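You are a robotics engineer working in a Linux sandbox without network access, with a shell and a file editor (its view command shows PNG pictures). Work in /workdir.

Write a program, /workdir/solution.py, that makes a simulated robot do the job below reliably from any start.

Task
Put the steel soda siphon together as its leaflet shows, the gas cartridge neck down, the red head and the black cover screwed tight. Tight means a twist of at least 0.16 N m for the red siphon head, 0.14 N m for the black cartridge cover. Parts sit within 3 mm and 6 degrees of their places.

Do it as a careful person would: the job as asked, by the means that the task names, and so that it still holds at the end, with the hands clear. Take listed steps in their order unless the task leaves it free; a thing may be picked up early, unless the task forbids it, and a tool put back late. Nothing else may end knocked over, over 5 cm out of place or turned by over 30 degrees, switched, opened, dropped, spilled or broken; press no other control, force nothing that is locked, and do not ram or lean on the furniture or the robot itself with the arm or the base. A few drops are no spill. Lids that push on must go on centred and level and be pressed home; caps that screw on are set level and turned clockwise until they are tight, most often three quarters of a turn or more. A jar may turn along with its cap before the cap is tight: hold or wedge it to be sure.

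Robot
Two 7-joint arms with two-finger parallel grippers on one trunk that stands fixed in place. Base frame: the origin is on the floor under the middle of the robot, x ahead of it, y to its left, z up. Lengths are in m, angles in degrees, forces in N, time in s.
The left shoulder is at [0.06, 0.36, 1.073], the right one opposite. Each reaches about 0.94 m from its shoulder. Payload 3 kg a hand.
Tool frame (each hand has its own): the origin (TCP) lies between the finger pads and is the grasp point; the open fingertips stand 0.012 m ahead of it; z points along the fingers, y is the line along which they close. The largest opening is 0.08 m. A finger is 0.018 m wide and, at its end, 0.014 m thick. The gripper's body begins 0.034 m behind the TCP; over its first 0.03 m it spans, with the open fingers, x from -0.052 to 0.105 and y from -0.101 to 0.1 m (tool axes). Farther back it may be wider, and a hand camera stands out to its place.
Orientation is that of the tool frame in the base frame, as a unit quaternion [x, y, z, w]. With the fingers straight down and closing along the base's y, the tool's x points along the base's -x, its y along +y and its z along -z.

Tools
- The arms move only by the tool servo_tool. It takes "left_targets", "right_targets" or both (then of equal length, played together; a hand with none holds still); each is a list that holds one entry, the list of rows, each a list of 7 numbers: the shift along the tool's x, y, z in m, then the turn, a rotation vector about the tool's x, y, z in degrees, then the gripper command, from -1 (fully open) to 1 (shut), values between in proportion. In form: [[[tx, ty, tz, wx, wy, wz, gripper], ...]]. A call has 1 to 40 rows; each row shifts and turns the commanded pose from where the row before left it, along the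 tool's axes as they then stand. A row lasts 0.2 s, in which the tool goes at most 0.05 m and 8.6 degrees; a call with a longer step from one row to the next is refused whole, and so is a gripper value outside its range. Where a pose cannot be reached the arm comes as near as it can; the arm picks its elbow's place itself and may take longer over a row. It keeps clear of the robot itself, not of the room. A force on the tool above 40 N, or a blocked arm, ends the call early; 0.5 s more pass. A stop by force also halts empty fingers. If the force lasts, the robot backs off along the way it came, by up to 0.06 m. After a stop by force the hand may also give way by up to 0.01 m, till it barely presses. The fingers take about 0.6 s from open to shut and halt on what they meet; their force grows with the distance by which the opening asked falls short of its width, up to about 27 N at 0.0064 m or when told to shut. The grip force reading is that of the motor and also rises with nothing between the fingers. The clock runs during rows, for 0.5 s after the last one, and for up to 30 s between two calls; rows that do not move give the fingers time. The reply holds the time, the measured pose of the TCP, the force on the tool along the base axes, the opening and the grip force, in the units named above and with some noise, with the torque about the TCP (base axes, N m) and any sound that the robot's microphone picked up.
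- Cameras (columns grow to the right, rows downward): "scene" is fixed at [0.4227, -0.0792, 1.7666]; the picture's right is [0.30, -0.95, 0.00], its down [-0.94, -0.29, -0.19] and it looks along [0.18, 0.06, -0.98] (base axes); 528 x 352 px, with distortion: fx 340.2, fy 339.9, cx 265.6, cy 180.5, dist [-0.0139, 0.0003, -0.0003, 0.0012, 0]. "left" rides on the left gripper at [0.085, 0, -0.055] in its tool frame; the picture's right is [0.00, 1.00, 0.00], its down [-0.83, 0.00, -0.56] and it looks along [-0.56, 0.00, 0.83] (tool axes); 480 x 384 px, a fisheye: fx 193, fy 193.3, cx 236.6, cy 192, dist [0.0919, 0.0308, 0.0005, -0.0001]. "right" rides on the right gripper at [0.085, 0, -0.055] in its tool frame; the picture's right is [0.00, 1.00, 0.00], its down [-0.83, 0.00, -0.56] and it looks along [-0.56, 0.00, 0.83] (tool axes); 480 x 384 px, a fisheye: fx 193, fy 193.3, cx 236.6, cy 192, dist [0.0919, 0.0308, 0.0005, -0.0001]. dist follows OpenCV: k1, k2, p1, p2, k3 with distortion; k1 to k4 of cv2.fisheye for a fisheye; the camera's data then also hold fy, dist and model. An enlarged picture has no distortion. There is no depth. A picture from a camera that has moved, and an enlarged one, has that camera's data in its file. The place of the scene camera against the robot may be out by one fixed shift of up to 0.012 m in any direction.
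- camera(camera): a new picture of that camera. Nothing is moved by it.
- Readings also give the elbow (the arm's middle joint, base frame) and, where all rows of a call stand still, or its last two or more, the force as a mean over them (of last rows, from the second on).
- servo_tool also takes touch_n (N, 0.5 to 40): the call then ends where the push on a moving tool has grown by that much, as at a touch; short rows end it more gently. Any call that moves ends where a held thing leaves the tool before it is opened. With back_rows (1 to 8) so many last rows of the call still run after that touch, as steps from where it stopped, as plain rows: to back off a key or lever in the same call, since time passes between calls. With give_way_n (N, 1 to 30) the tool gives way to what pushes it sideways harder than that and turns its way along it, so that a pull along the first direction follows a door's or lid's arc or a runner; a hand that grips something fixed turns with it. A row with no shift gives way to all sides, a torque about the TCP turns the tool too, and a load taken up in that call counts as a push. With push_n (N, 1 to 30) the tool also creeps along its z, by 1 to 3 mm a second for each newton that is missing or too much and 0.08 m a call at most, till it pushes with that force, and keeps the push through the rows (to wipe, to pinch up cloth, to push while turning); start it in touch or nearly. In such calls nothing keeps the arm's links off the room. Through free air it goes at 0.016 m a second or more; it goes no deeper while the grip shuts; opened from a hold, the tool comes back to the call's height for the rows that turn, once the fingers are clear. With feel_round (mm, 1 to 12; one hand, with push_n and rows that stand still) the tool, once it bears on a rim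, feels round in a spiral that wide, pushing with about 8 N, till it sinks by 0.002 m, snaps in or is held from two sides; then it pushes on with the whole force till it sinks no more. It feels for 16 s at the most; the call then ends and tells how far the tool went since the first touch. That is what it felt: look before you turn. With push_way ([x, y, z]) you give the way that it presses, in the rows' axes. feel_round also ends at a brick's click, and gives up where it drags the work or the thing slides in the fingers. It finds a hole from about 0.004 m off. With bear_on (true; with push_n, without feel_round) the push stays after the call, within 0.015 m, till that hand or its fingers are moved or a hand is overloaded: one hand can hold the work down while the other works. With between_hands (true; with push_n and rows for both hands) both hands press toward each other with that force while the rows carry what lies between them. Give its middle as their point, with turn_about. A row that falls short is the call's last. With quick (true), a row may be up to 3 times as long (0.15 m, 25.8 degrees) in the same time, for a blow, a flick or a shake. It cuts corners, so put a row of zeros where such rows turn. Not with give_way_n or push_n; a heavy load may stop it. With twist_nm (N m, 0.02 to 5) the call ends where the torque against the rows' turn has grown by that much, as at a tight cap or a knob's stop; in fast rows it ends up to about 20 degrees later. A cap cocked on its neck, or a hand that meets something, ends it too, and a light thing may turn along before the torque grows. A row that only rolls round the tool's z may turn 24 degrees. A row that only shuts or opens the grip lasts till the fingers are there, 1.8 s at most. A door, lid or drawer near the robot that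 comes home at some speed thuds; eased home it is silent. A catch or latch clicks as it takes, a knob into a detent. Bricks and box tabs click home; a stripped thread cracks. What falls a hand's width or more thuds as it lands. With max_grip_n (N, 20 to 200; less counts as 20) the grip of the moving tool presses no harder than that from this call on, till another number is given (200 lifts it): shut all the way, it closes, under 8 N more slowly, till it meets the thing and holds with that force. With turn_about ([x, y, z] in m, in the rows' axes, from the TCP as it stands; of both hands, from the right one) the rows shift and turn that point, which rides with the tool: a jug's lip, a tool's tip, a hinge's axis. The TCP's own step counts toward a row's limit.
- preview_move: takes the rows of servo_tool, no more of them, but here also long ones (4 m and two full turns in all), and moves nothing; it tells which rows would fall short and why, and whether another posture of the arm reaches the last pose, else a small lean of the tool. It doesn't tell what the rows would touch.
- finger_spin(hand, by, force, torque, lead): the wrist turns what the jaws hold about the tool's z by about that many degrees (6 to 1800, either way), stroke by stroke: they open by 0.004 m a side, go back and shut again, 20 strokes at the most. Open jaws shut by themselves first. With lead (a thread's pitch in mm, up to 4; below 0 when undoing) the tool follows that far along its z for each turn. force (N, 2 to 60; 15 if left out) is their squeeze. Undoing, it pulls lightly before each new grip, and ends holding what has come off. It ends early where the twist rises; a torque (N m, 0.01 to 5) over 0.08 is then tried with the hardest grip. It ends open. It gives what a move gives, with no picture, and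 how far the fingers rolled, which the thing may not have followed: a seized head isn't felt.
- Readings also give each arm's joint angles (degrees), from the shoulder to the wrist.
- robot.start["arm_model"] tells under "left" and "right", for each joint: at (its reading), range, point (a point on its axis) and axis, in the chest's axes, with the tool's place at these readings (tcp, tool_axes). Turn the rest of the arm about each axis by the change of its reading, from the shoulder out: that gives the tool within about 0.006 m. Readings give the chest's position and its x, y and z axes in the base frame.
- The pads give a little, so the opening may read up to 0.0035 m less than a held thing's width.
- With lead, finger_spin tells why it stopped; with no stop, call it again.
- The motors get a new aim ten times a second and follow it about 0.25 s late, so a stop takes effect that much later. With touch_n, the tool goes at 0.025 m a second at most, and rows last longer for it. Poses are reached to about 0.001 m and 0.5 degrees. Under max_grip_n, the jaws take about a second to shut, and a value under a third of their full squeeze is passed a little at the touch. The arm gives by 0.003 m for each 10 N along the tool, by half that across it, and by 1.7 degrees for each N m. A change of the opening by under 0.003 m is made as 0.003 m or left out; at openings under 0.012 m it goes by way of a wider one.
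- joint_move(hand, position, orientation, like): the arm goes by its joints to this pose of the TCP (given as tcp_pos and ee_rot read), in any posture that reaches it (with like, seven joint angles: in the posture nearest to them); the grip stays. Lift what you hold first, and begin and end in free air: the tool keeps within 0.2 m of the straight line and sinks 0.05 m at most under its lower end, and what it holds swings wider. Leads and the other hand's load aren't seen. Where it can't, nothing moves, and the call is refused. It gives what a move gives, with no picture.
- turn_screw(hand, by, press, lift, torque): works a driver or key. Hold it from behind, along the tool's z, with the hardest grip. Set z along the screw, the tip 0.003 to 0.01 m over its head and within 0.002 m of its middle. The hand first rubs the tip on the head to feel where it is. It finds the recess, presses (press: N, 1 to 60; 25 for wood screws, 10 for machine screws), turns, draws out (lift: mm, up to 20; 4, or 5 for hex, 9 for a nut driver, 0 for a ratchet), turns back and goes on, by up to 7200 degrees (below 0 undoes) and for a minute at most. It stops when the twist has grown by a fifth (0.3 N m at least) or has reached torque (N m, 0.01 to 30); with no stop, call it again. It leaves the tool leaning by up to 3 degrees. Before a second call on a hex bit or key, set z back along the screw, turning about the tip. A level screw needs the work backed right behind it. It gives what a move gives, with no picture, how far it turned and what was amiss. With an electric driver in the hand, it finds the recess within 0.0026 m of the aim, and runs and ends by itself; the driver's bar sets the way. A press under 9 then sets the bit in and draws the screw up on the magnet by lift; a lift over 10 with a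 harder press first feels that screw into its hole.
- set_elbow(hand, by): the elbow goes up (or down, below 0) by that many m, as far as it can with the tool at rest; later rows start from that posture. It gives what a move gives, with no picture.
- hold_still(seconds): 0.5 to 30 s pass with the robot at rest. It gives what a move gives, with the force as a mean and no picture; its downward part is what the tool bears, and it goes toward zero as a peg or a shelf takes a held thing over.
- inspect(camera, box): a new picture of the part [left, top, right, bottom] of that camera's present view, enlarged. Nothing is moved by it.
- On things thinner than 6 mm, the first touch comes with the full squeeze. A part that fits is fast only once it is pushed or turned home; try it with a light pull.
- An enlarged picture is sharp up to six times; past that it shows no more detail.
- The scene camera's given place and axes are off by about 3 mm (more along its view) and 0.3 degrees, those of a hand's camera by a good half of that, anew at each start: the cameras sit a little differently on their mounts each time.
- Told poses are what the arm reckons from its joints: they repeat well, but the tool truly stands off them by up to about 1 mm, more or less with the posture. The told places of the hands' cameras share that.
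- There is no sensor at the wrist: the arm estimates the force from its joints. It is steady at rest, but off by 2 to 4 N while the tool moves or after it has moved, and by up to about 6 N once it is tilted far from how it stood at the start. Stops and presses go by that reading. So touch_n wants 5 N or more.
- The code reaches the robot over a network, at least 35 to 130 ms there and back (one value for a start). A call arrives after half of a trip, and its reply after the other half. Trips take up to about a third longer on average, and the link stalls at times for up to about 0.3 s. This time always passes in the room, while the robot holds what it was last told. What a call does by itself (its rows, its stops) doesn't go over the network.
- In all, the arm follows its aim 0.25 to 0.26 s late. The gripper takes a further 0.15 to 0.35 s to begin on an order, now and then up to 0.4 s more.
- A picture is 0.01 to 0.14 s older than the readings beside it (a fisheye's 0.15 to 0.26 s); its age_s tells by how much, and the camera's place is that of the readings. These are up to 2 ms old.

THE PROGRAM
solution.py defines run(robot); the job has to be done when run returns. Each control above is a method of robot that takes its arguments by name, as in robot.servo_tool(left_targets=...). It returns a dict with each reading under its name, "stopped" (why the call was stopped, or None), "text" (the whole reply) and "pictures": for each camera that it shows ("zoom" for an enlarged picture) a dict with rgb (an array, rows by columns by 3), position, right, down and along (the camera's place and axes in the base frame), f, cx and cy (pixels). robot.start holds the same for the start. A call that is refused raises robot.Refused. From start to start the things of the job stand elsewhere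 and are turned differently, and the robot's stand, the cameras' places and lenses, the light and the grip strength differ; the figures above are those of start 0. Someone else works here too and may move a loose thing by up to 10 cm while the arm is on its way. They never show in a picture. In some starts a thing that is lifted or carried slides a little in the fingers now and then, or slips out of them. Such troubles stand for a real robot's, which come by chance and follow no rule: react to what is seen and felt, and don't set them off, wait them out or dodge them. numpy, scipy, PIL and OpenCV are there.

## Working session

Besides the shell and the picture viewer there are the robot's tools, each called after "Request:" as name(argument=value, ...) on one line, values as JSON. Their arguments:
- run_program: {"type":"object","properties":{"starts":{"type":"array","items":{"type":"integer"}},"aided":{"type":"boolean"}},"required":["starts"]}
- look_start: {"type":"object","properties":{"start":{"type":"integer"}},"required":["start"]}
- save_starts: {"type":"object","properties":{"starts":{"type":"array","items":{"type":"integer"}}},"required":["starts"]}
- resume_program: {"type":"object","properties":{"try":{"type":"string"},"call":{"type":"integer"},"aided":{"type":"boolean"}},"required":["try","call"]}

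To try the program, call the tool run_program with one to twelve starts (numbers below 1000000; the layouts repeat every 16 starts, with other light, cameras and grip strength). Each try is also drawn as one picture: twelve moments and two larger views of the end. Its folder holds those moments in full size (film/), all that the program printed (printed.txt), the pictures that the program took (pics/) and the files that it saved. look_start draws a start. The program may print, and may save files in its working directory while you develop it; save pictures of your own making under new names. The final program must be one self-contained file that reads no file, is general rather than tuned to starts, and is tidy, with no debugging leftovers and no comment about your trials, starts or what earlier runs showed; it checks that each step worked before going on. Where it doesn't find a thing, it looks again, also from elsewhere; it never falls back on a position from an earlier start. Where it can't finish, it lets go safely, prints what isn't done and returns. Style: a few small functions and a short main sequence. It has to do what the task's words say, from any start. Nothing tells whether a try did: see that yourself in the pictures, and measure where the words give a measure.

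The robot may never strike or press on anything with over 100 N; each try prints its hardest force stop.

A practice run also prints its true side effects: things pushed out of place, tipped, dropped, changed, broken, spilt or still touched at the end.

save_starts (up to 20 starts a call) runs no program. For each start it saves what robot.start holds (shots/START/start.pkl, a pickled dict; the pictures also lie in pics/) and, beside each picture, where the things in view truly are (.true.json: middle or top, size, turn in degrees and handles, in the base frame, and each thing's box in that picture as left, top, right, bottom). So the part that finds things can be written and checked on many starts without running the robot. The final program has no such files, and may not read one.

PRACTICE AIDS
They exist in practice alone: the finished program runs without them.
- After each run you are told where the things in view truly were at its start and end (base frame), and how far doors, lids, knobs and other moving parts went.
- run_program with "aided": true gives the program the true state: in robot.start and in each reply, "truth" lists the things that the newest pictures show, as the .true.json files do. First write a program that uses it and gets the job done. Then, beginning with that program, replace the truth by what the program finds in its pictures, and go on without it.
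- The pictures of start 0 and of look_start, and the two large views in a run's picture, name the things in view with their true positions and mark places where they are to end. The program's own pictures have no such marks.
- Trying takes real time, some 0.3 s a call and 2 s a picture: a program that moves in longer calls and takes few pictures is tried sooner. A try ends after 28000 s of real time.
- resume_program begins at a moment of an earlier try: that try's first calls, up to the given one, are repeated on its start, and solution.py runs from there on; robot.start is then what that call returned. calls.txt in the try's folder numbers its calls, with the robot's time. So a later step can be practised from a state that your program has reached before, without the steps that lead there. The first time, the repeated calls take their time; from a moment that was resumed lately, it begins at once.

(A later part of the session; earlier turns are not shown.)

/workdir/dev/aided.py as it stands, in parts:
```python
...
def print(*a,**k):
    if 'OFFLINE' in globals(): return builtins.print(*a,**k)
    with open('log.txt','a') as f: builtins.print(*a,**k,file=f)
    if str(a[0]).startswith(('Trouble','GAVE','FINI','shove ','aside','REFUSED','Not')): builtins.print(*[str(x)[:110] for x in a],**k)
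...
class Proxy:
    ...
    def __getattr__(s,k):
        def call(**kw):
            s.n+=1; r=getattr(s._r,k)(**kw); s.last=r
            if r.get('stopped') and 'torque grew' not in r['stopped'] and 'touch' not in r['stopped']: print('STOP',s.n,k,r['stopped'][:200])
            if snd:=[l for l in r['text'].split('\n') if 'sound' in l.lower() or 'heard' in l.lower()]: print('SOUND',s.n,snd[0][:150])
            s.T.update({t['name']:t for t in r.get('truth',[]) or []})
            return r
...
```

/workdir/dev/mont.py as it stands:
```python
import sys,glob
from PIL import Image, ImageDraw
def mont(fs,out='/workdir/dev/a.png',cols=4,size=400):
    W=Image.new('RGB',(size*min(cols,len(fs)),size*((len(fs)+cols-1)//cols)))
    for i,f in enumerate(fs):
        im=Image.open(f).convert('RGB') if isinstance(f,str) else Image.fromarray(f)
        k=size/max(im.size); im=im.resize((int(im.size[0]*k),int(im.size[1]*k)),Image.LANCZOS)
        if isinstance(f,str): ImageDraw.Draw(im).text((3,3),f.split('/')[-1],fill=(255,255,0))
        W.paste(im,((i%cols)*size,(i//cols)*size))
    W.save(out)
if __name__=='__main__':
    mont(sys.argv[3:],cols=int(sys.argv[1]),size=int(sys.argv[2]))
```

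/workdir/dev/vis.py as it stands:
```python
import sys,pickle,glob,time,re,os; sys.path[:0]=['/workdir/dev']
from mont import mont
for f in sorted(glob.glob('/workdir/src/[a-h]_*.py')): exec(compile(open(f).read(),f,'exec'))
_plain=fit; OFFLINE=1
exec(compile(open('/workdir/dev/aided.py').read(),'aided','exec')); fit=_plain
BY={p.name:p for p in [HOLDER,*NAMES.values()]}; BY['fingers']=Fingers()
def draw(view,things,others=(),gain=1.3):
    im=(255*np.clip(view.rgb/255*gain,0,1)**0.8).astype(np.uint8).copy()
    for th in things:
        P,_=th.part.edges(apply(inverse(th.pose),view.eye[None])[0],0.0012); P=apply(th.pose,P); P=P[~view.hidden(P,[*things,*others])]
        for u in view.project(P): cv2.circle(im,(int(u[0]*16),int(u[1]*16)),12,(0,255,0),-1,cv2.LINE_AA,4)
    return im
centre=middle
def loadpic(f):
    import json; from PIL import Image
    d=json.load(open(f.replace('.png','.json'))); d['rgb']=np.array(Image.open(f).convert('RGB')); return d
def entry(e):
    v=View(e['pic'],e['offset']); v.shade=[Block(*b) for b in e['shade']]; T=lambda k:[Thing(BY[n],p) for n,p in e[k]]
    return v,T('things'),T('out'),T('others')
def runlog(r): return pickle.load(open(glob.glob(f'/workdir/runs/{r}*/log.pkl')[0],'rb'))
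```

Request:
run_program(starts=[64,49,52,53,55,57], aided=true)

```text
start 64: the program ran to its end; ended at 843 s after 542 calls; force stops 0; side effects: none; picture: runs/042_start64/film.png
truly, at the start (base frame, m): steel siphon flask middle [0.619, -0.069, 0.822], turned 106.0 degrees; white level sleeve middle [0.736, 0.046, 0.864], turned -88.0 degrees; blue riser tube middle [0.792, 0.048, 0.824], turned -88.0 degrees; siphon gasket middle [0.758, -0.229, 0.744], turned 133.0 degrees; brass gas valve middle [0.541, -0.176, 0.756], turned 177.0 degrees; gas cartridge middle [0.618, 0.142, 0.773], turned -106.0 degrees; red siphon head middle [0.788, -0.126, 0.76], turned 85.0 degrees; black cartridge cover middle [0.538, -0.056, 0.756], turned -92.0 degrees; empanada middle [0.597, 0.275, 0.759], turned -86.0 degrees; cartridge holder middle [0.655, -0.165, 0.753], turned -90.0 degrees; empanada middle [0.68, 0.275, 0.759], turned -93.0 degrees; tube holder middle [0.764, 0.047, 0.81], turned -88.0 degrees; baking tray middle [0.675, 0.275, 0.745], turned -90.0 degrees; empanada middle [0.763, 0.275, 0.759], turned -88.0 degrees
truly, at the end (base frame, m): steel siphon flask middle [0.655, 0.015, 0.822], turned 41.0 degrees; white level sleeve middle [0.656, 0.016, 0.889], turned -56.0 degrees; blue riser tube middle [0.656, 0.015, 0.858], turned 149.0 degrees; siphon gasket middle [0.656, 0.015, 0.92], turned -55.0 degrees; brass gas valve middle [0.655, 0.015, 0.951], turned -169.0 degrees; gas cartridge middle [0.655, 0.014, 0.98], turned -108.0 degrees; red siphon head middle [0.652, 0.016, 0.925], turned -6.0 degrees; black cartridge cover middle [0.655, 0.015, 0.984], turned 59.0 degrees; empanada box left front ear middle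 [0.546, 0.442, 0.741], turned to -0.0 degrees (shut 90.0, open 0.0); empanada box left side middle [0.546, 0.543, 0.741], turned to 0.0 degrees (shut 90.0, open 0.0)
truly, parts that move: empanada box inner wall turns from 90 (shut) to 0 (open) degrees: 0 at the start, 0 to 0 on the way, 0 at the end; empanada box left front ear turns from 90 (shut) to 0 (open) degrees: -0 at the start, -0 to -0 on the way, -0 at the end; empanada box left side turns from 90 (shut) to 0 (open) degrees: 0 at the start, 0 to 0 on the way, 0 at the end; empanada box wall top turns from 90 (shut) to 0 (open) degrees: -0 at the start, -0 to -0 on the way, -0 at the end; empanada box front wall turns from 90 (shut) to 0 (open) degrees: -0 at the start, -0 to -0 on the way, -0 at the end
Trouble: the gasket is not where it was
FINISHED

start 49: the program ran to its end; ended at 666 s after 463 calls; force stops 0; side effects: none; picture: runs/042_start49/film.png
truly, at the start (base frame, m): steel siphon flask middle [0.741, 0.052, 0.822], turned -168.0 degrees; white level sleeve middle [0.758, 0.164, 0.864], turned -95.0 degrees; blue riser tube middle [0.814, 0.159, 0.824], turned -95.0 degrees; siphon gasket middle [0.743, 0.256, 0.744], turned 14.0 degrees; brass gas valve middle [0.631, -0.097, 0.756], turned 44.0 degrees; gas cartridge middle [0.886, 0.183, 0.773], turned 83.0 degrees; red siphon head middle [0.624, 0.079, 0.772], turned -74.0 degrees; black cartridge cover middle [0.878, 0.05, 0.756], turned 33.0 degrees; empanada middle [0.697, 0.375, 0.759], turned -86.0 degrees; empanada middle [0.78, 0.375, 0.759], turned -93.0 degrees; tube holder middle [0.786, 0.161, 0.81], turned -95.0 degrees; baking tray middle [0.775, 0.375, 0.745], turned -90.0 degrees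; empanada box left front ear middle [0.646, 0.542, 0.741], turned to -0.0 degrees (shut 90.0, open 0.0); empanada box inner wall middle [0.775, 0.493, 0.741], turned to 0.0 degrees (shut 90.0, open 0.0); empanada middle [0.863, 0.375, 0.759], turned -88.0 degrees; empanada box wall top middle [0.775, 0.518, 0.741], turned to -0.0 degrees (shut 90.0, open 0.0)
truly, at the end (base frame, m): steel siphon flask middle [0.647, 0.174, 0.822], turned 164.0 degrees; brass gas valve middle [0.647, 0.175, 0.951], turned 49.0 degrees; gas cartridge middle [0.886, 0.183, 0.773], turned 83.0 degrees; red siphon head middle [0.645, 0.176, 0.925], turned -38.0 degrees; black cartridge cover middle [0.878, 0.05, 0.756], turned 33.0 degrees; tube holder middle [0.786, 0.162, 0.81], turned -95.0 degrees; cartridge holder middle [0.755, -0.065, 0.753], turned -90.0 degrees; empanada middle [0.697, 0.375, 0.759], turned -86.0 degrees; empanada middle [0.78, 0.375, 0.759], turned -93.0 degrees
truly, parts that move: empanada box left front ear turns from 90 (shut) to 0 (open) degrees: -0 at the start, -0 to -0 on the way, -0 at the end; empanada box inner wall turns from 90 (shut) to 0 (open) degrees: 0 at the start, 0 to 0 on the way, 0 at the end; empanada box wall top turns from 90 (shut) to 0 (open) degrees: -0 at the start, -0 to -0 on the way, -0 at the end; empanada box front wall turns from 90 (shut) to 0 (open) degrees: -0 at the start, -0 to -0 on the way, -0 at the end
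Trouble: no way to take the gas cartridge
Trouble: no way to take the gas cartridge
Trouble: no way to take the gas cartridge
Trouble: no way to take the gas cartridge
GAVE UP no way to take the gas cartridge

start 52: the program ran to its end; ended at 765 s after 506 calls; force stops 0; side effects: none; picture: runs/042_start52/film.png
truly, at the start (base frame, m): steel siphon flask middle [0.758, -0.093, 0.822], turned -93.0 degrees; white level sleeve middle [0.69, 0.036, 0.864], turned -61.0 degrees; blue riser tube middle [0.739, 0.062, 0.824], turned -61.0 degrees; siphon gasket middle [0.568, 0.03, 0.744], turned 82.0 degrees; brass gas valve middle [0.872, 0.007, 0.756], turned -16.0 degrees; gas cartridge middle [0.561, -0.055, 0.773], turned 160.0 degrees; red siphon head middle [0.609, -0.143, 0.76], turned -93.0 degrees; black cartridge cover middle [0.797, -0.175, 0.756], turned 177.0 degrees; empanada middle [0.647, 0.225, 0.759], turned -86.0 degrees; tube holder middle [0.714, 0.049, 0.81], turned -61.0 degrees; empanada middle [0.73, 0.225, 0.759], turned -93.0 degrees; baking tray middle [0.725, 0.225, 0.745], turned -90.0 degrees; empanada box left front ear middle [0.596, 0.392, 0.741], turned to -0.0 degrees (shut 90.0, open 0.0); cartridge holder middle [0.705, -0.215, 0.753], turned -90.0 degrees; empanada box inner wall middle [0.725, 0.343, 0.741], turned to 0.0 degrees (shut 90.0, open 0.0); empanada box wall top middle [0.725, 0.368, 0.741], turned to -0.0 degrees (shut 90.0, open 0.0)
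truly, at the end (base frame, m): steel siphon flask middle [0.581, -0.226, 0.822], turned -117.0 degrees; brass gas valve middle [0.58, -0.227, 0.951], turned -156.0 degrees; gas cartridge middle [0.581, -0.226, 0.98], turned 160.0 degrees; red siphon head middle [0.583, -0.228, 0.925], turned 135.0 degrees; black cartridge cover middle [0.715, -0.091, 0.764], turned 34.0 degrees; tube holder middle [0.714, 0.049, 0.81], turned -61.0 degrees; empanada middle [0.647, 0.225, 0.759], turned -86.0 degrees; cartridge holder middle [0.705, -0.215, 0.753], turned -90.0 degrees; empanada middle [0.73, 0.225, 0.759], turned -93.0 degrees; baking tray middle [0.725, 0.225, 0.745], turned -90.0 degrees; empanada middle [0.813, 0.225, 0.759], turned -88.0 degrees; soda siphon leaflet middle [1.029, -0.039, 0.873], turned -92.0 degrees; empanada box inner wall middle [0.725, 0.343, 0.741], turned to 0.0 degrees (shut 90.0, open 0.0); empanada box left front ear middle [0.596, 0.392, 0.741], turned to -0.0 degrees (shut 90.0, open 0.0); empanada box wall top middle [0.725, 0.368, 0.741], turned to -0.0 degrees (shut 90.0, open 0.0); empanada box front wall middle [0.725, 0.394, 0.741], turned to -0.0 degrees (shut 90.0, open 0.0)
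truly, parts that move: empanada box left front ear turns from 90 (shut) to 0 (open) degrees: -0 at the start, -0 to -0 on the way, -0 at the end; empanada box inner wall turns from 90 (shut) to 0 (open) degrees: 0 at the start, 0 to 0 on the way, 0 at the end; empanada box wall top turns from 90 (shut) to 0 (open) degrees: -0 at the start, -0 to -0 on the way, -0 at the end; empanada box left side turns from 90 (shut) to 0 (open) degrees: 0 at the start, 0 to 0 on the way, 0 at the end; empanada box front wall turns from 90 (shut) to 0 (open) degrees: -0 at the start, -0 to -0 on the way, -0 at the end; empanada box right front ear turns from 90 (shut) to 0 (open) degrees: -0 at the start, -0 to -0 on the way, -0 at the end
Trouble: the siphon is not where it was
Trouble: the siphon is not where it was
Trouble: the siphon is not where it was
Trouble: stopped (right hand): the held thing left the tool; the commanded pose is now the measured one
GAVE UP stopped (right hand): the held thing left the tool; the commanded pose is now the measured one

start 53: the program ran to its end; ended at 987 s after 624 calls; force stops 0; side effects: none; picture: runs/042_start53/film.png
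truly, at the start (base frame, m): steel siphon flask middle [0.745, 0.031, 0.822], turned -160.0 degrees; white level sleeve middle [0.777, 0.173, 0.864], turned -77.0 degrees; blue riser tube middle [0.831, 0.186, 0.824], turned -77.0 degrees; siphon gasket middle [0.771, -0.084, 0.744], turned 113.0 degrees; brass gas valve middle [0.723, -0.128, 0.756], turned -162.0 degrees; gas cartridge middle [0.81, -0.149, 0.773], turned -111.0 degrees; red siphon head middle [0.664, 0.147, 0.76], turned 174.0 degrees; black cartridge cover middle [0.839, 0.017, 0.756], turned -95.0 degrees; empanada middle [0.647, 0.375, 0.759], turned -86.0 degrees; tube holder middle [0.804, 0.179, 0.81], turned -77.0 degrees; empanada middle [0.73, 0.375, 0.759], turned -93.0 degrees; baking tray middle [0.725, 0.375, 0.745], turned -90.0 degrees; cartridge holder middle [0.705, -0.065, 0.753], turned -90.0 degrees; empanada middle [0.813, 0.375, 0.759], turned -88.0 degrees; empanada box inner wall middle [0.725, 0.493, 0.741], turned to 0.0 degrees (shut 90.0, open 0.0); empanada box left front ear middle [0.596, 0.542, 0.741], turned to -0.0 degrees (shut 90.0, open 0.0)
truly, at the end (base frame, m): steel siphon flask middle [0.601, 0.052, 0.822], turned 94.0 degrees; brass gas valve middle [0.601, 0.052, 0.951], turned 119.0 degrees; gas cartridge middle [0.602, 0.052, 0.98], turned -133.0 degrees; red siphon head middle [0.603, 0.054, 0.925], turned -117.0 degrees; black cartridge cover middle [0.601, 0.052, 0.984], turned 113.0 degrees; empanada box left front ear middle [0.596, 0.542, 0.741], turned to -0.0 degrees (shut 90.0, open 0.0); empanada middle [0.647, 0.375, 0.759], turned -86.0 degrees
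truly, parts that move: empanada box inner wall turns from 90 (shut) to 0 (open) degrees: 0 at the start, 0 to 0 on the way, 0 at the end; empanada box left front ear turns from 90 (shut) to 0 (open) degrees: -0 at the start, -0 to -0 on the way, -0 at the end; empanada box wall top turns from 90 (shut) to 0 (open) degrees: -0 at the start, -0 to -0 on the way, -0 at the end
Trouble: stopped (right hand): the held thing left the tool; the commanded pose is now the measured one
Trouble: the black cover does not go in
Trouble: the black cover does not go in
FINISHED

start 55: the program ran to its end; ended at 450 s after 357 calls; force stops 0; side effects: none; picture: runs/042_start55/film.png
truly, at the start (base frame, m): steel siphon flask middle [0.688, -0.073, 0.822], turned 82.0 degrees; white level sleeve middle [0.637, 0.112, 0.864], turned -94.0 degrees; blue riser tube middle [0.692, 0.108, 0.824], turned -94.0 degrees; siphon gasket middle [0.608, -0.209, 0.744], turned 41.0 degrees; brass gas valve middle [0.832, -0.033, 0.756], turned -166.0 degrees; gas cartridge middle [0.734, -0.248, 0.773], turned -114.0 degrees; red siphon head middle [0.542, 0.059, 0.76], turned -83.0 degrees; black cartridge cover middle [0.823, -0.123, 0.756], turned 144.0 degrees; empanada middle [0.647, 0.275, 0.759], turned -86.0 degrees; empanada middle [0.73, 0.275, 0.759], turned -93.0 degrees; tube holder middle [0.664, 0.11, 0.81], turned -94.0 degrees; empanada box left front ear middle [0.596, 0.442, 0.741], turned to -0.0 degrees (shut 90.0, open 0.0); baking tray middle [0.725, 0.275, 0.745], turned -90.0 degrees; cartridge holder middle [0.705, -0.165, 0.753], turned -90.0 degrees; empanada box inner wall middle [0.725, 0.393, 0.741], turned to 0.0 degrees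 (shut 90.0, open 0.0); empanada box wall top middle [0.725, 0.418, 0.741], turned to -0.0 degrees (shut 90.0, open 0.0)
truly, at the end (base frame, m): steel siphon flask middle [0.649, 0.007, 0.822], turned 83.0 degrees; white level sleeve middle [0.649, 0.008, 0.889], turned -124.0 degrees; blue riser tube middle [0.648, 0.008, 0.858], turned -94.0 degrees; siphon gasket middle [0.648, 0.008, 0.92], turned 26.0 degrees; brass gas valve middle [0.832, -0.033, 0.756], turned -166.0 degrees; gas cartridge middle [0.734, -0.248, 0.773], turned -114.0 degrees; red siphon head middle [0.537, 0.06, 0.76], turned -83.0 degrees; black cartridge cover middle [0.823, -0.123, 0.756], turned 144.0 degrees; tube holder middle [0.664, 0.11, 0.81], turned -94.0 degrees; empanada middle [0.813, 0.275, 0.759], turned -88.0 degrees; empanada middle [0.73, 0.275, 0.759], turned -93.0 degrees; baking tray middle [0.725, 0.275, 0.745], turned -90.0 degrees; empanada middle [0.647, 0.275, 0.759], turned -86.0 degrees; cartridge holder middle [0.705, -0.165, 0.753], turned -90.0 degrees; empanada box inner wall middle [0.725, 0.393, 0.741], turned to 0.0 degrees (shut 90.0, open 0.0); soda siphon leaflet middle [1.01, -0.003, 0.873], turned -86.0 degrees
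truly, parts that move: empanada box left front ear turns from 90 (shut) to 0 (open) degrees: -0 at the start, -0 to -0 on the way, -0 at the end; empanada box inner wall turns from 90 (shut) to 0 (open) degrees: 0 at the start, 0 to 0 on the way, 0 at the end; empanada box wall top turns from 90 (shut) to 0 (open) degrees: -0 at the start, -0 to -0 on the way, -0 at the end; empanada box left side turns from 90 (shut) to 0 (open) degrees: 0 at the start, 0 to 0 on the way, 0 at the end; empanada box front wall turns from 90 (shut) to 0 (open) degrees: -0 at the start, -0 to -0 on the way, -0 at the end
Trouble: stopped in row 4 (right hand): the held thing left the tool; the commanded pose is now the measured one
Trouble: the red head is not to be seen
Trouble: the red head is not to be seen
Trouble: the red head is not to be seen
GAVE UP the red head is not to be seen

start 57: the program ran to its end; ended at 916 s after 621 calls; force stops 0; side effects: ss cover is still touched; picture: runs/042_start57/film.png
truly, at the start (base frame, m): steel siphon flask middle [0.758, -0.04, 0.822], turned 73.0 degrees; white level sleeve middle [0.778, 0.074, 0.864], turned -85.0 degrees; blue riser tube middle [0.834, 0.079, 0.824], turned -85.0 degrees; siphon gasket middle [0.765, -0.241, 0.744], turned 148.0 degrees; brass gas valve middle [0.644, -0.178, 0.756], turned 51.0 degrees; gas cartridge middle [0.84, -0.196, 0.773], turned -147.0 degrees; red siphon head middle [0.662, 0.024, 0.772], turned -91.0 degrees; black cartridge cover middle [0.776, -0.136, 0.756], turned 14.0 degrees; empanada middle [0.647, 0.275, 0.759], turned -86.0 degrees; empanada middle [0.73, 0.275, 0.759], turned -93.0 degrees; baking tray middle [0.725, 0.275, 0.745], turned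 -90.0 degrees; empanada box left front ear middle [0.596, 0.442, 0.741], turned to -0.0 degrees (shut 90.0, open 0.0); empanada box inner wall middle [0.725, 0.393, 0.741], turned to 0.0 degrees (shut 90.0, open 0.0); empanada middle [0.813, 0.275, 0.759], turned -88.0 degrees; empanada box wall top middle [0.725, 0.418, 0.741], turned to -0.0 degrees (shut 90.0, open 0.0); empanada box front wall middle [0.725, 0.444, 0.741], turned to -0.0 degrees (shut 90.0, open 0.0)
truly, at the end (base frame, m): steel siphon flask middle [0.584, -0.057, 0.822], turned 56.0 degrees; brass gas valve middle [0.584, -0.057, 0.951], turned 156.0 degrees; gas cartridge middle [0.585, -0.056, 0.98], turned -101.0 degrees; red siphon head middle [0.584, -0.054, 0.925], turned -88.0 degrees; black cartridge cover middle [0.465, 0.065, 1.094], turned 119.0 degrees; empanada box left front ear middle [0.596, 0.442, 0.741], turned to -0.0 degrees (shut 90.0, open 0.0); empanada box left side middle [0.596, 0.543, 0.741], turned to 0.0 degrees (shut 90.0, open 0.0); empanada middle [0.647, 0.275, 0.759], turned -86.0 degrees
truly, parts that move: empanada box left front ear turns from 90 (shut) to 0 (open) degrees: -0 at the start, -0 to -0 on the way, -0 at the end; empanada box inner wall turns from 90 (shut) to 0 (open) degrees: 0 at the start, 0 to 0 on the way, 0 at the end; empanada box wall top turns from 90 (shut) to 0 (open) degrees: -0 at the start, -0 to -0 on the way, -0 at the end; empanada box front wall turns from 90 (shut) to 0 (open) degrees: -0 at the start, -0 to -0 on the way, -0 at the end; empanada box left side turns from 90 (shut) to 0 (open) degrees: 0 at the start, 0 to 0 on the way, 0 at the end; empanada box right front ear turns from 90 (shut) to 0 (open) degrees: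 -0 at the start, -0 to -0 on the way, -0 at the end
Trouble: stopped in row 5 (right hand): the held thing left the tool; the commanded pose is now the measured one
Trouble: the siphon is not where it was
Trouble: the siphon is not where it was
Trouble: the siphon is not where it was
Trouble: the siphon is not where it was
GAVE UP the siphon is not where it was
```

```bash
cd /workdir
cat > dev/lg.sh <<'P'
#!/bin/bash
# lg.sh run_start [from-pattern]
sed 's/np.float64//g; s/array//g; s/; the commanded pose is now the measured one//' /workdir/runs/$1/log.txt | grep -v "^  find\|^@done\|TRUE" | sed -n "/${2:-.}/,\$p" | cut -c1-${3:-170}
P
chmod +x dev/lg.sh; for s in 52 57; do echo == $s; dev/lg.sh 042_start$s "fetch black"; done; echo == 53; dev/lg.sh 042_start53 "fetch black" | head -40; echo == 55;  dev/lg.sh 042_start55 "fetch red"; grep -h "STOP\|SOUND" runs/042*/log.txt | cut -c1-200 | sed 's/[0-9]\+/N/g' | sort | uniq -c
```

```text
== 52
fetch black cover right lean -90 2.59
  gap 0.0299 25.2
  load [((0.64), (0.4), ([-0.34,  0.05,  2.18])), ((0.69), (0.8), ([0.41, 0.03, 1.69])), ((0.69), (0.7), ([0.38, 0.03, 1.7 ]))]
  vantage [-0.12  0.12  0.  ] 2.18
Trouble: the siphon is not where it was
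SURVEY errors  flask 2/0 holder 3
@survey2 call 440
  vantage [-0.12  0.12  0.  ] 2.18
Trouble: the siphon is not where it was
SURVEY errors  flask 2/0 holder 1
@survey3 call 471
  vantage [-0.12  0.12  0.  ] 2.18
Trouble: the siphon is not where it was
STOP 506 joint_move stopped (right hand): the held thing left the tool
SOUND 506 heard: thud, thud
Trouble: stopped (right hand): the held thing left the tool
GAVE UP stopped (right hand): the held thing left the tool
== 57
fetch black cover right lean -90 2.95
  gap 0.0305 24.0
  load [((0.64), (0.4), ([ 0.92, -0.14,  1.18])), ((0.67), (0.7), ([ 0.95, -0.13,  1.03])), ((0.66), (0.7), ([ 0.98, -0.12,  1.07]))]
  vantage [-0.12  0.12  0.  ] 2.03
Trouble: the siphon is not where it was
SURVEY errors  flask 1/0 holder 2
@survey4 call 550
  vantage [-0.12  0.12  0.  ] 2.04
Trouble: the siphon is not where it was
SURVEY errors  flask 1/0 holder 2
@survey5 call 579
  vantage [-0.12  0.12  0.  ] 2.04
Trouble: the siphon is not where it was
SURVEY errors  flask 1/0 holder 2
@survey6 call 615
  vantage [-0.12  0.12  0.  ] 2.04
Trouble: the siphon is not where it was
GAVE UP the siphon is not where it was
== 53
fetch black cover right lean -60 5.02
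  gap 0.0307 39.3
  load [((0.73), (0.1), ([-0.28,  0.17,  0.69])), ((0.72), (0.7), ([-0.25,  0.16,  0.39])), ((0.73), (6.4), ([ 0.24,  0.5 , -2.85]))]
  vantage [-0.03  0.06  0.  ] 1.07
  load [((0.59), (0.1), ([ 0.17, -0.19,  0.27])), ((0.69), (5.9), ([ 2.77, -1.55,  1.08])), ((0.7), (2.1), ([ 1.16, -0.68,  0.18]))]
STOP 463 servo_tool stopped in row 9 (right hand): the force on the tool changed by as much as was asked; the commanded pose now lies on the row's line, as far along as t
  set at 14.1 [-0.06  0.04] True
Trouble: the black cover does not go in
SURVEY errors  flask 2/0 holder 2
@survey3 call 489
  vantage [-0.06  0.    0.  ] 1.01
  load [((0.72), (0.2), ([ 0.91, -0.5 , -0.11])), ((0.74), (0.9), ([ 1.22, -0.67, -0.08])), ((0.75), (0.9), ([ 1.21, -0.68, -0.09]))]
STOP 503 servo_tool stopped in row 9 (right hand): the force on the tool changed by as much as was asked; the commanded pose now lies on the row's line, as far along as t
  set at 14.0 [-0.02 -0.97] True
Trouble: the black cover does not go in
SURVEY errors  flask 2/0 holder 2
@survey4 call 531
  vantage [-0.06  0.    0.  ] 1.01
  load [((0.7), (0.2), ([ 1.02, -0.63, -1.46])), ((0.74), (1.0), ([ 1.44, -0.85, -1.54])), ((0.74), (1.1), ([ 1.47, -0.86, -1.55]))]
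STOP 543 servo_tool stopped in row 10 (right hand): the force on the tool changed by as much as was asked; the commanded pose now lies on the row's line, as far along as 
  set at 6.5 [-0.35 -0.34] True
@set black cover call 545
  top 0.6 [-0.33 -0.3  -0.25] 0.5
  gap 0.0314 39.1
  stroke 254 1.8 0.04 False
  top 0.57 [ 0.93  0.45 -1.56] 0.2
  gap 0.0314 39.0
  stroke 253 1.6 0.03 False
  top 0.6 [ 0.51  0.43 -1.83] 0.4
  gap 0.0317 38.9
  stroke 260 1.7 -0.08 False
  top 0.6 [ 0.46  0.4  -1.03] 0.3
  gap 0.0314 39.2
  stroke 257 1.8 -0.03 False
  top 0.62 [ 2.42  0.72 -1.96] 0.4
  gap 0.0314 38.7
  stroke 34 0.6 0.03 True
  top 0.58 [ 1.3  -1.95  0.01] 0.2
  gap 0.032 39.3
  stroke 27 0.4 0.02 True
== 55
fetch red head right lean 45 1.72
  gap 0.023 22.9
STOP 212 servo_tool stopped in row 4 (right hand): the held thing left the tool
Trouble: stopped in row 4 (right hand): the held thing left the tool
Trouble: the red head is not to be seen
Trouble: the red head is not to be seen
Trouble: the red head is not to be seen
GAVE UP the red head is not to be seen
      1 SOUND N heard: thud
      1 SOUND N heard: thud, thud
      2 STOP N joint_move stopped (right hand): the held thing left the tool; the commanded pose is now the measured one
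     40 STOP N servo_tool stopped in row N (left hand): the force on the tool changed by as much as was asked; the commanded pose now lies on the row's line, as far along as the tool got
     35 STOP N servo_tool stopped in row N (right hand): the force on the tool changed by as much as was asked; the commanded pose now lies on the row's line, as far along as the tool got
      2 STOP N servo_tool stopped in row N (right hand): the held thing left the tool; the commanded pose is now the measured one
```

```bash
cd /workdir && sed -i "s/and 'touch' not in r\['stopped'\]/and 'as much as was asked' not in r['stopped']/" dev/aided.py; sed -i 's/grep -v "^  find/grep -v "as much as was\\|^  find/' dev/lg.sh; for s in 53 57; do echo == $s; dev/lg.sh 042_start$s | grep -v "press\|^  top\|gap\|stroke\|@set" | grep -B4 -A9 "left the tool" | head -22; done; echo; dev/lg.sh 042_start64 "fetch gasket" | head -9;  dev/lg.sh 042_start49 | grep "shove\|fetch\|aside"; cd dev; python3 - <<'P'
from vis import *
ims=[]
for r,pick in (('042_start52',lambda e:e['doubt'][2]==0.7),('042_start57',lambda e:e['doubt'][2]==0.7),('042_start53',lambda e:e['doubt'][1]==0.4)):
    L=[e for e in runlog(r) if pick(e)]
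    for e in (L[-1:] if '53' not in r else L[-9:-6]+L[-1:]):
        v,th,out,oth=entry(e); im=draw(v,out,oth,1.5); cv2.putText(im,f"{r[-2:]} q={e['support']:.2f}",(5,25),0,0.8,(255,255,0),2); ims.append(im)
fs=sorted(glob.glob('/workdir/runs/042_start55/pics/*'))
print([f.split('/')[-1] for f in fs if 'png' in f][-30:])
mont(ims,cols=3,size=480)
P
```

```text
== 53
  load [((0.75), (0.2), ([ 0.06, -0.12, -0.05])), ((0.76), (0.2), ([ 0.06, -0.11, -0.05])), ((0.75), (0.3), ([ 0.06, -0.12, -0.08]))]
  set at 9.8 [ 0.3  -0.12] True
fetch brass valve right lean 0 1.16
  load [((0.8), (0.4), ([-0.01, -0.24,  1.1 ])), ((0.79), (0.4), ([-0.  , -0.25,  1.1 ])), ((0.8), (0.4), ([ 0.  , -0.24,  1.09]))]
STOP 325 joint_move stopped (right hand): the held thing left the tool
SOUND 325 heard: thud
Trouble: stopped (right hand): the held thing left the tool
SURVEY errors  flask 1/0 valve 4/0 ridge 2/0 cover 2/0 holder 6
@survey2 call 365
  shoves flask now 5.3 best ((6.21199761986372), ([0.  , 0.06, 0.  ]), 0.012) 120
fetch brass valve right lean 0 1.59
  load [((0.85), (0.2), ([-0.27,  0.06,  0.89])), ((0.86), (0.2), ([-0.27,  0.06,  0.88])), ((0.86), (0.2), ([-0.27,  0.05,  0.89]))]
  vantage [0.   0.06 0.  ] 0.67
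  load [((0.8), (0.5), ([ 0.08,  0.2 , -2.47])), ((0.81), (0.7), ([ 0.08,  0.15, -2.41])), ((0.8), (0.7), ([ 0.08,  0.17, -2.42]))]
  set at 0.4 [-0.25  0.2 ] True
fetch gas cartridge right lean 15 0.37
== 57
SURVEY errors  flask 1/0 leeve 2/0  tube 3/0 asket 2/0 valve 2/0 ridge 2/0  head 2/0 cover 2/0 holder 4
@survey1 call 65
  shoves flask now 19.3 best ((9.378522705935005), ([-0.18, -0.02,  0.  ]), 0.054) 25
shove flask right [-0.18 -0.02  0.  ] 0.054 0.13
STOP 76 servo_tool stopped in row 5 (right hand): the held thing left the tool
Trouble: stopped in row 5 (right hand): the held thing left the tool
SURVEY errors  flask 2/0 leeve 1/0  tube 1/0 asket 1/0 valve 1/0 ridge 1/0  head 2/0 cover 2/1 holder 4
@survey2 call 137
  shoves flask now 19.3 best ((9.387331522659114), ([-0.18, -0.02,  0.  ]), 0.054) 36
shove flask right [-0.18 -0.02  0.  ] 0.054 0.13
SURVEY errors  flask 2/0 leeve 3/0  tube 1/0 asket 2/0 valve 2/0 ridge 2/0  head 3/0 cover 2/0 holder 4
@survey3 call 204
  shoves flask now 6.6 best ((8.328382969853681), ([0.02, 0.2 , 0.  ]), 0.054) 39
fetch white sleeve left lean 15 1.67
  load [((0.8), (0.4), ([-0.21,  0.24, -0.27])), ((0.8), (0.5), ([-0.21,  0.23, -0.29])), ((0.8), (0.5), ([-0.22,  0.24, -0.27]))]

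fetch gasket right lean -45 3.48
Trouble: the gasket is not where it was
SURVEY errors  flask 1/0 asket 0/0 valve 1/0 ridge 0/0  head 3/0 cover 1/0 holder 2
@survey2 call 219
  shoves flask now 4.7 best ((5.66039906630842), ([0., 0., 0.]), 0.012) 37
fetch gasket right lean -45 3.41
  gap 0.024 19.3
  load [((0.55), (0.2), ([-0.3 ,  1.26,  1.32])), ((0.55), (0.9), ([-0.28,  1.23,  1.25])), ((0.56), (0.9), ([-0.27,  1.23,  1.24]))]
  vantage [-0.03  0.03  0.  ] 0.75
  shoves flask now 23.6 best ((24.360626101299804), ([-0.02, -0.02,  0.  ]), 0.012) 37
fetch white sleeve left lean 15 1.88
fetch blue riser tube left lean 15 1.53
fetch gasket left lean 0 4.72
fetch red head right lean 15 0.89
fetch brass valve left lean -15 1.08
  shoves tube holder now 21.4 best ((21.926517711453556), ([-0.01,  0.03,  0.  ]), 0.012) 25
  shoves flask now 18.2 best ((17.92438910816325), ([-0.1 , -0.04,  0.  ]), 0.012) 64
shove flask left [-0.1  -0.04  0.  ] 0.012 1.12
  shoves tube holder now 21.4 best ((21.926517711453556), ([-0.01,  0.03,  0.  ]), 0.012) 54
  shoves flask now 16.8 best ((12.647732589997263), ([0.  , 0.16, 0.  ]), 0.012) 75
shove flask left [0.   0.16 0.  ] 0.012 1.11
  shoves tube holder now 17.8 best ((18.34243396908756), ([-0.01,  0.03,  0.  ]), 0.012) 24
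  shoves flask now 11.5 best ((11.847229803168496), ([-0.02,  0.02,  0.  ]), 0.012) 61
  shoves flask now 11.7 best ((12.735660577404198), ([0., 0., 0.]), 0.012) 51
  shoves tube holder now 17.8 best ((18.295034428659605), ([0.  , 0.04, 0.  ]), 0.012) 30
  shoves flask now 11.7 best ((12.735660577404198), ([0., 0., 0.]), 0.012) 51
  shoves flask now 11.5 best ((12.46084340218937), ([0., 0., 0.]), 0.012) 45
  shoves tube holder now 17.6 best ((18.294714768636815), ([0.  , 0.04, 0.  ]), 0.012) 24
  shoves flask now 11.5 best ((12.46084340218937), ([0., 0., 0.]), 0.012) 45
  shoves flask now 11.4 best ((12.390734638046984), ([0., 0., 0.]), 0.012) 48
  shoves tube holder now 17.6 best ((18.25684394975982), ([0.  , 0.04, 0.  ]), 0.012) 26
  shoves flask now 11.4 best ((12.390734638046984), ([0., 0., 0.]), 0.012) 48
['293_zoom.png', '295_zoom.png', '301_right.png', '305_left.png', '312_right.png', '318_left.png', '320_zoom.png', '322_zoom.png', '328_zoom.png', '333_zoom.png', '335_zoom.png', '337_zoom.png', '339_zoom.png', '341_zoom.png', '343_zoom.png', '345_zoom.png', '354_right.png', '360_left.png', '366_right.png', '373_left.png', '375_zoom.png', '377_zoom.png', '379_zoom.png', '381_zoom.png', '383_zoom.png', '385_zoom.png', '387_zoom.png', '393_zoom.png', '395_zoom.png', '397_zoom.png']
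```

View /workdir/dev/a.png

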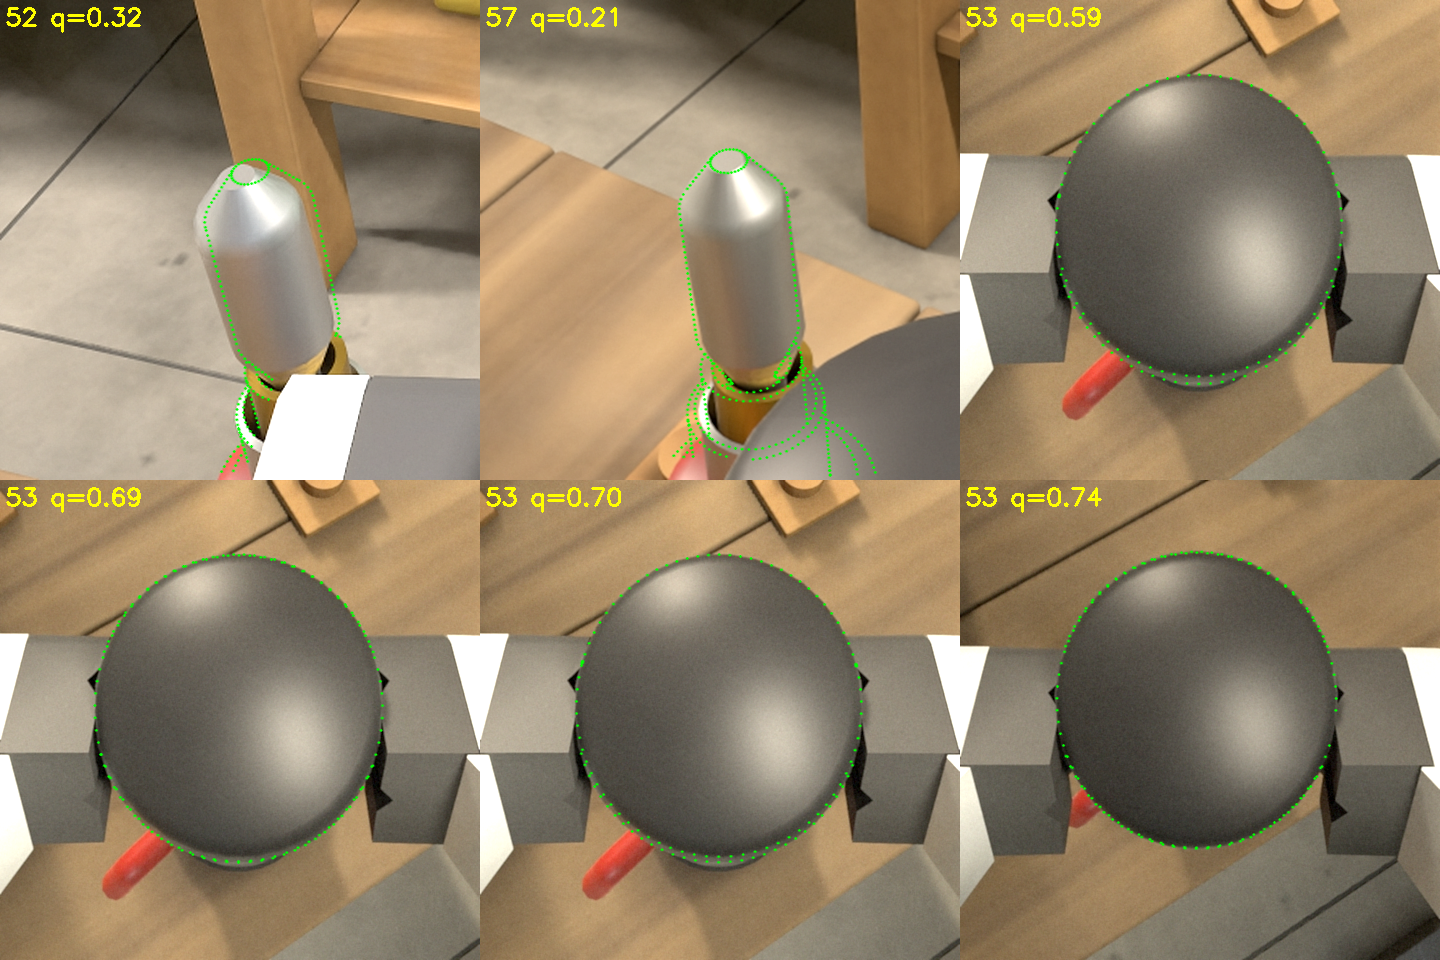

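```bash
cd /workdir/dev; grep -A14 "left the tool; the" ../runs/042_start55/log.txt | sed -n '3,14p' | cut -c1-100; python3 - <<'P'
from vis import *
ims=[]
for f in ('354_right','360_left','366_right','373_left'):
    ims.append(loadpic(f'/workdir/runs/042_start55/pics/{f}.png')['rgb'])
L=[e for e in runlog('042_start55') if e['things'][0][0]=='red head']
for e in L[-8:]:
    v,th,out,oth=entry(e); im=draw(v,out,oth,1.5); cv2.putText(im,f"q={e['support']:.2f}",(5,25),0,0.8,(255,255,0),2); ims.append(im)
mont(ims,cols=4,size=480)
P
```

```text
  find flask 0.19 0.61
  find red head 0.29 0.47
  find red head 0.19 0.29
  find red head 0.19 0.3
  find red head 0.17 0.24
Trouble: the red head is not to be seen
  find flask 0.21 0.59
  find red head 0.29 0.46
  find red head 0.19 0.36
  find red head 0.18 0.29
  find red head 0.18 0.25
Trouble: the red head is not to be seen
```

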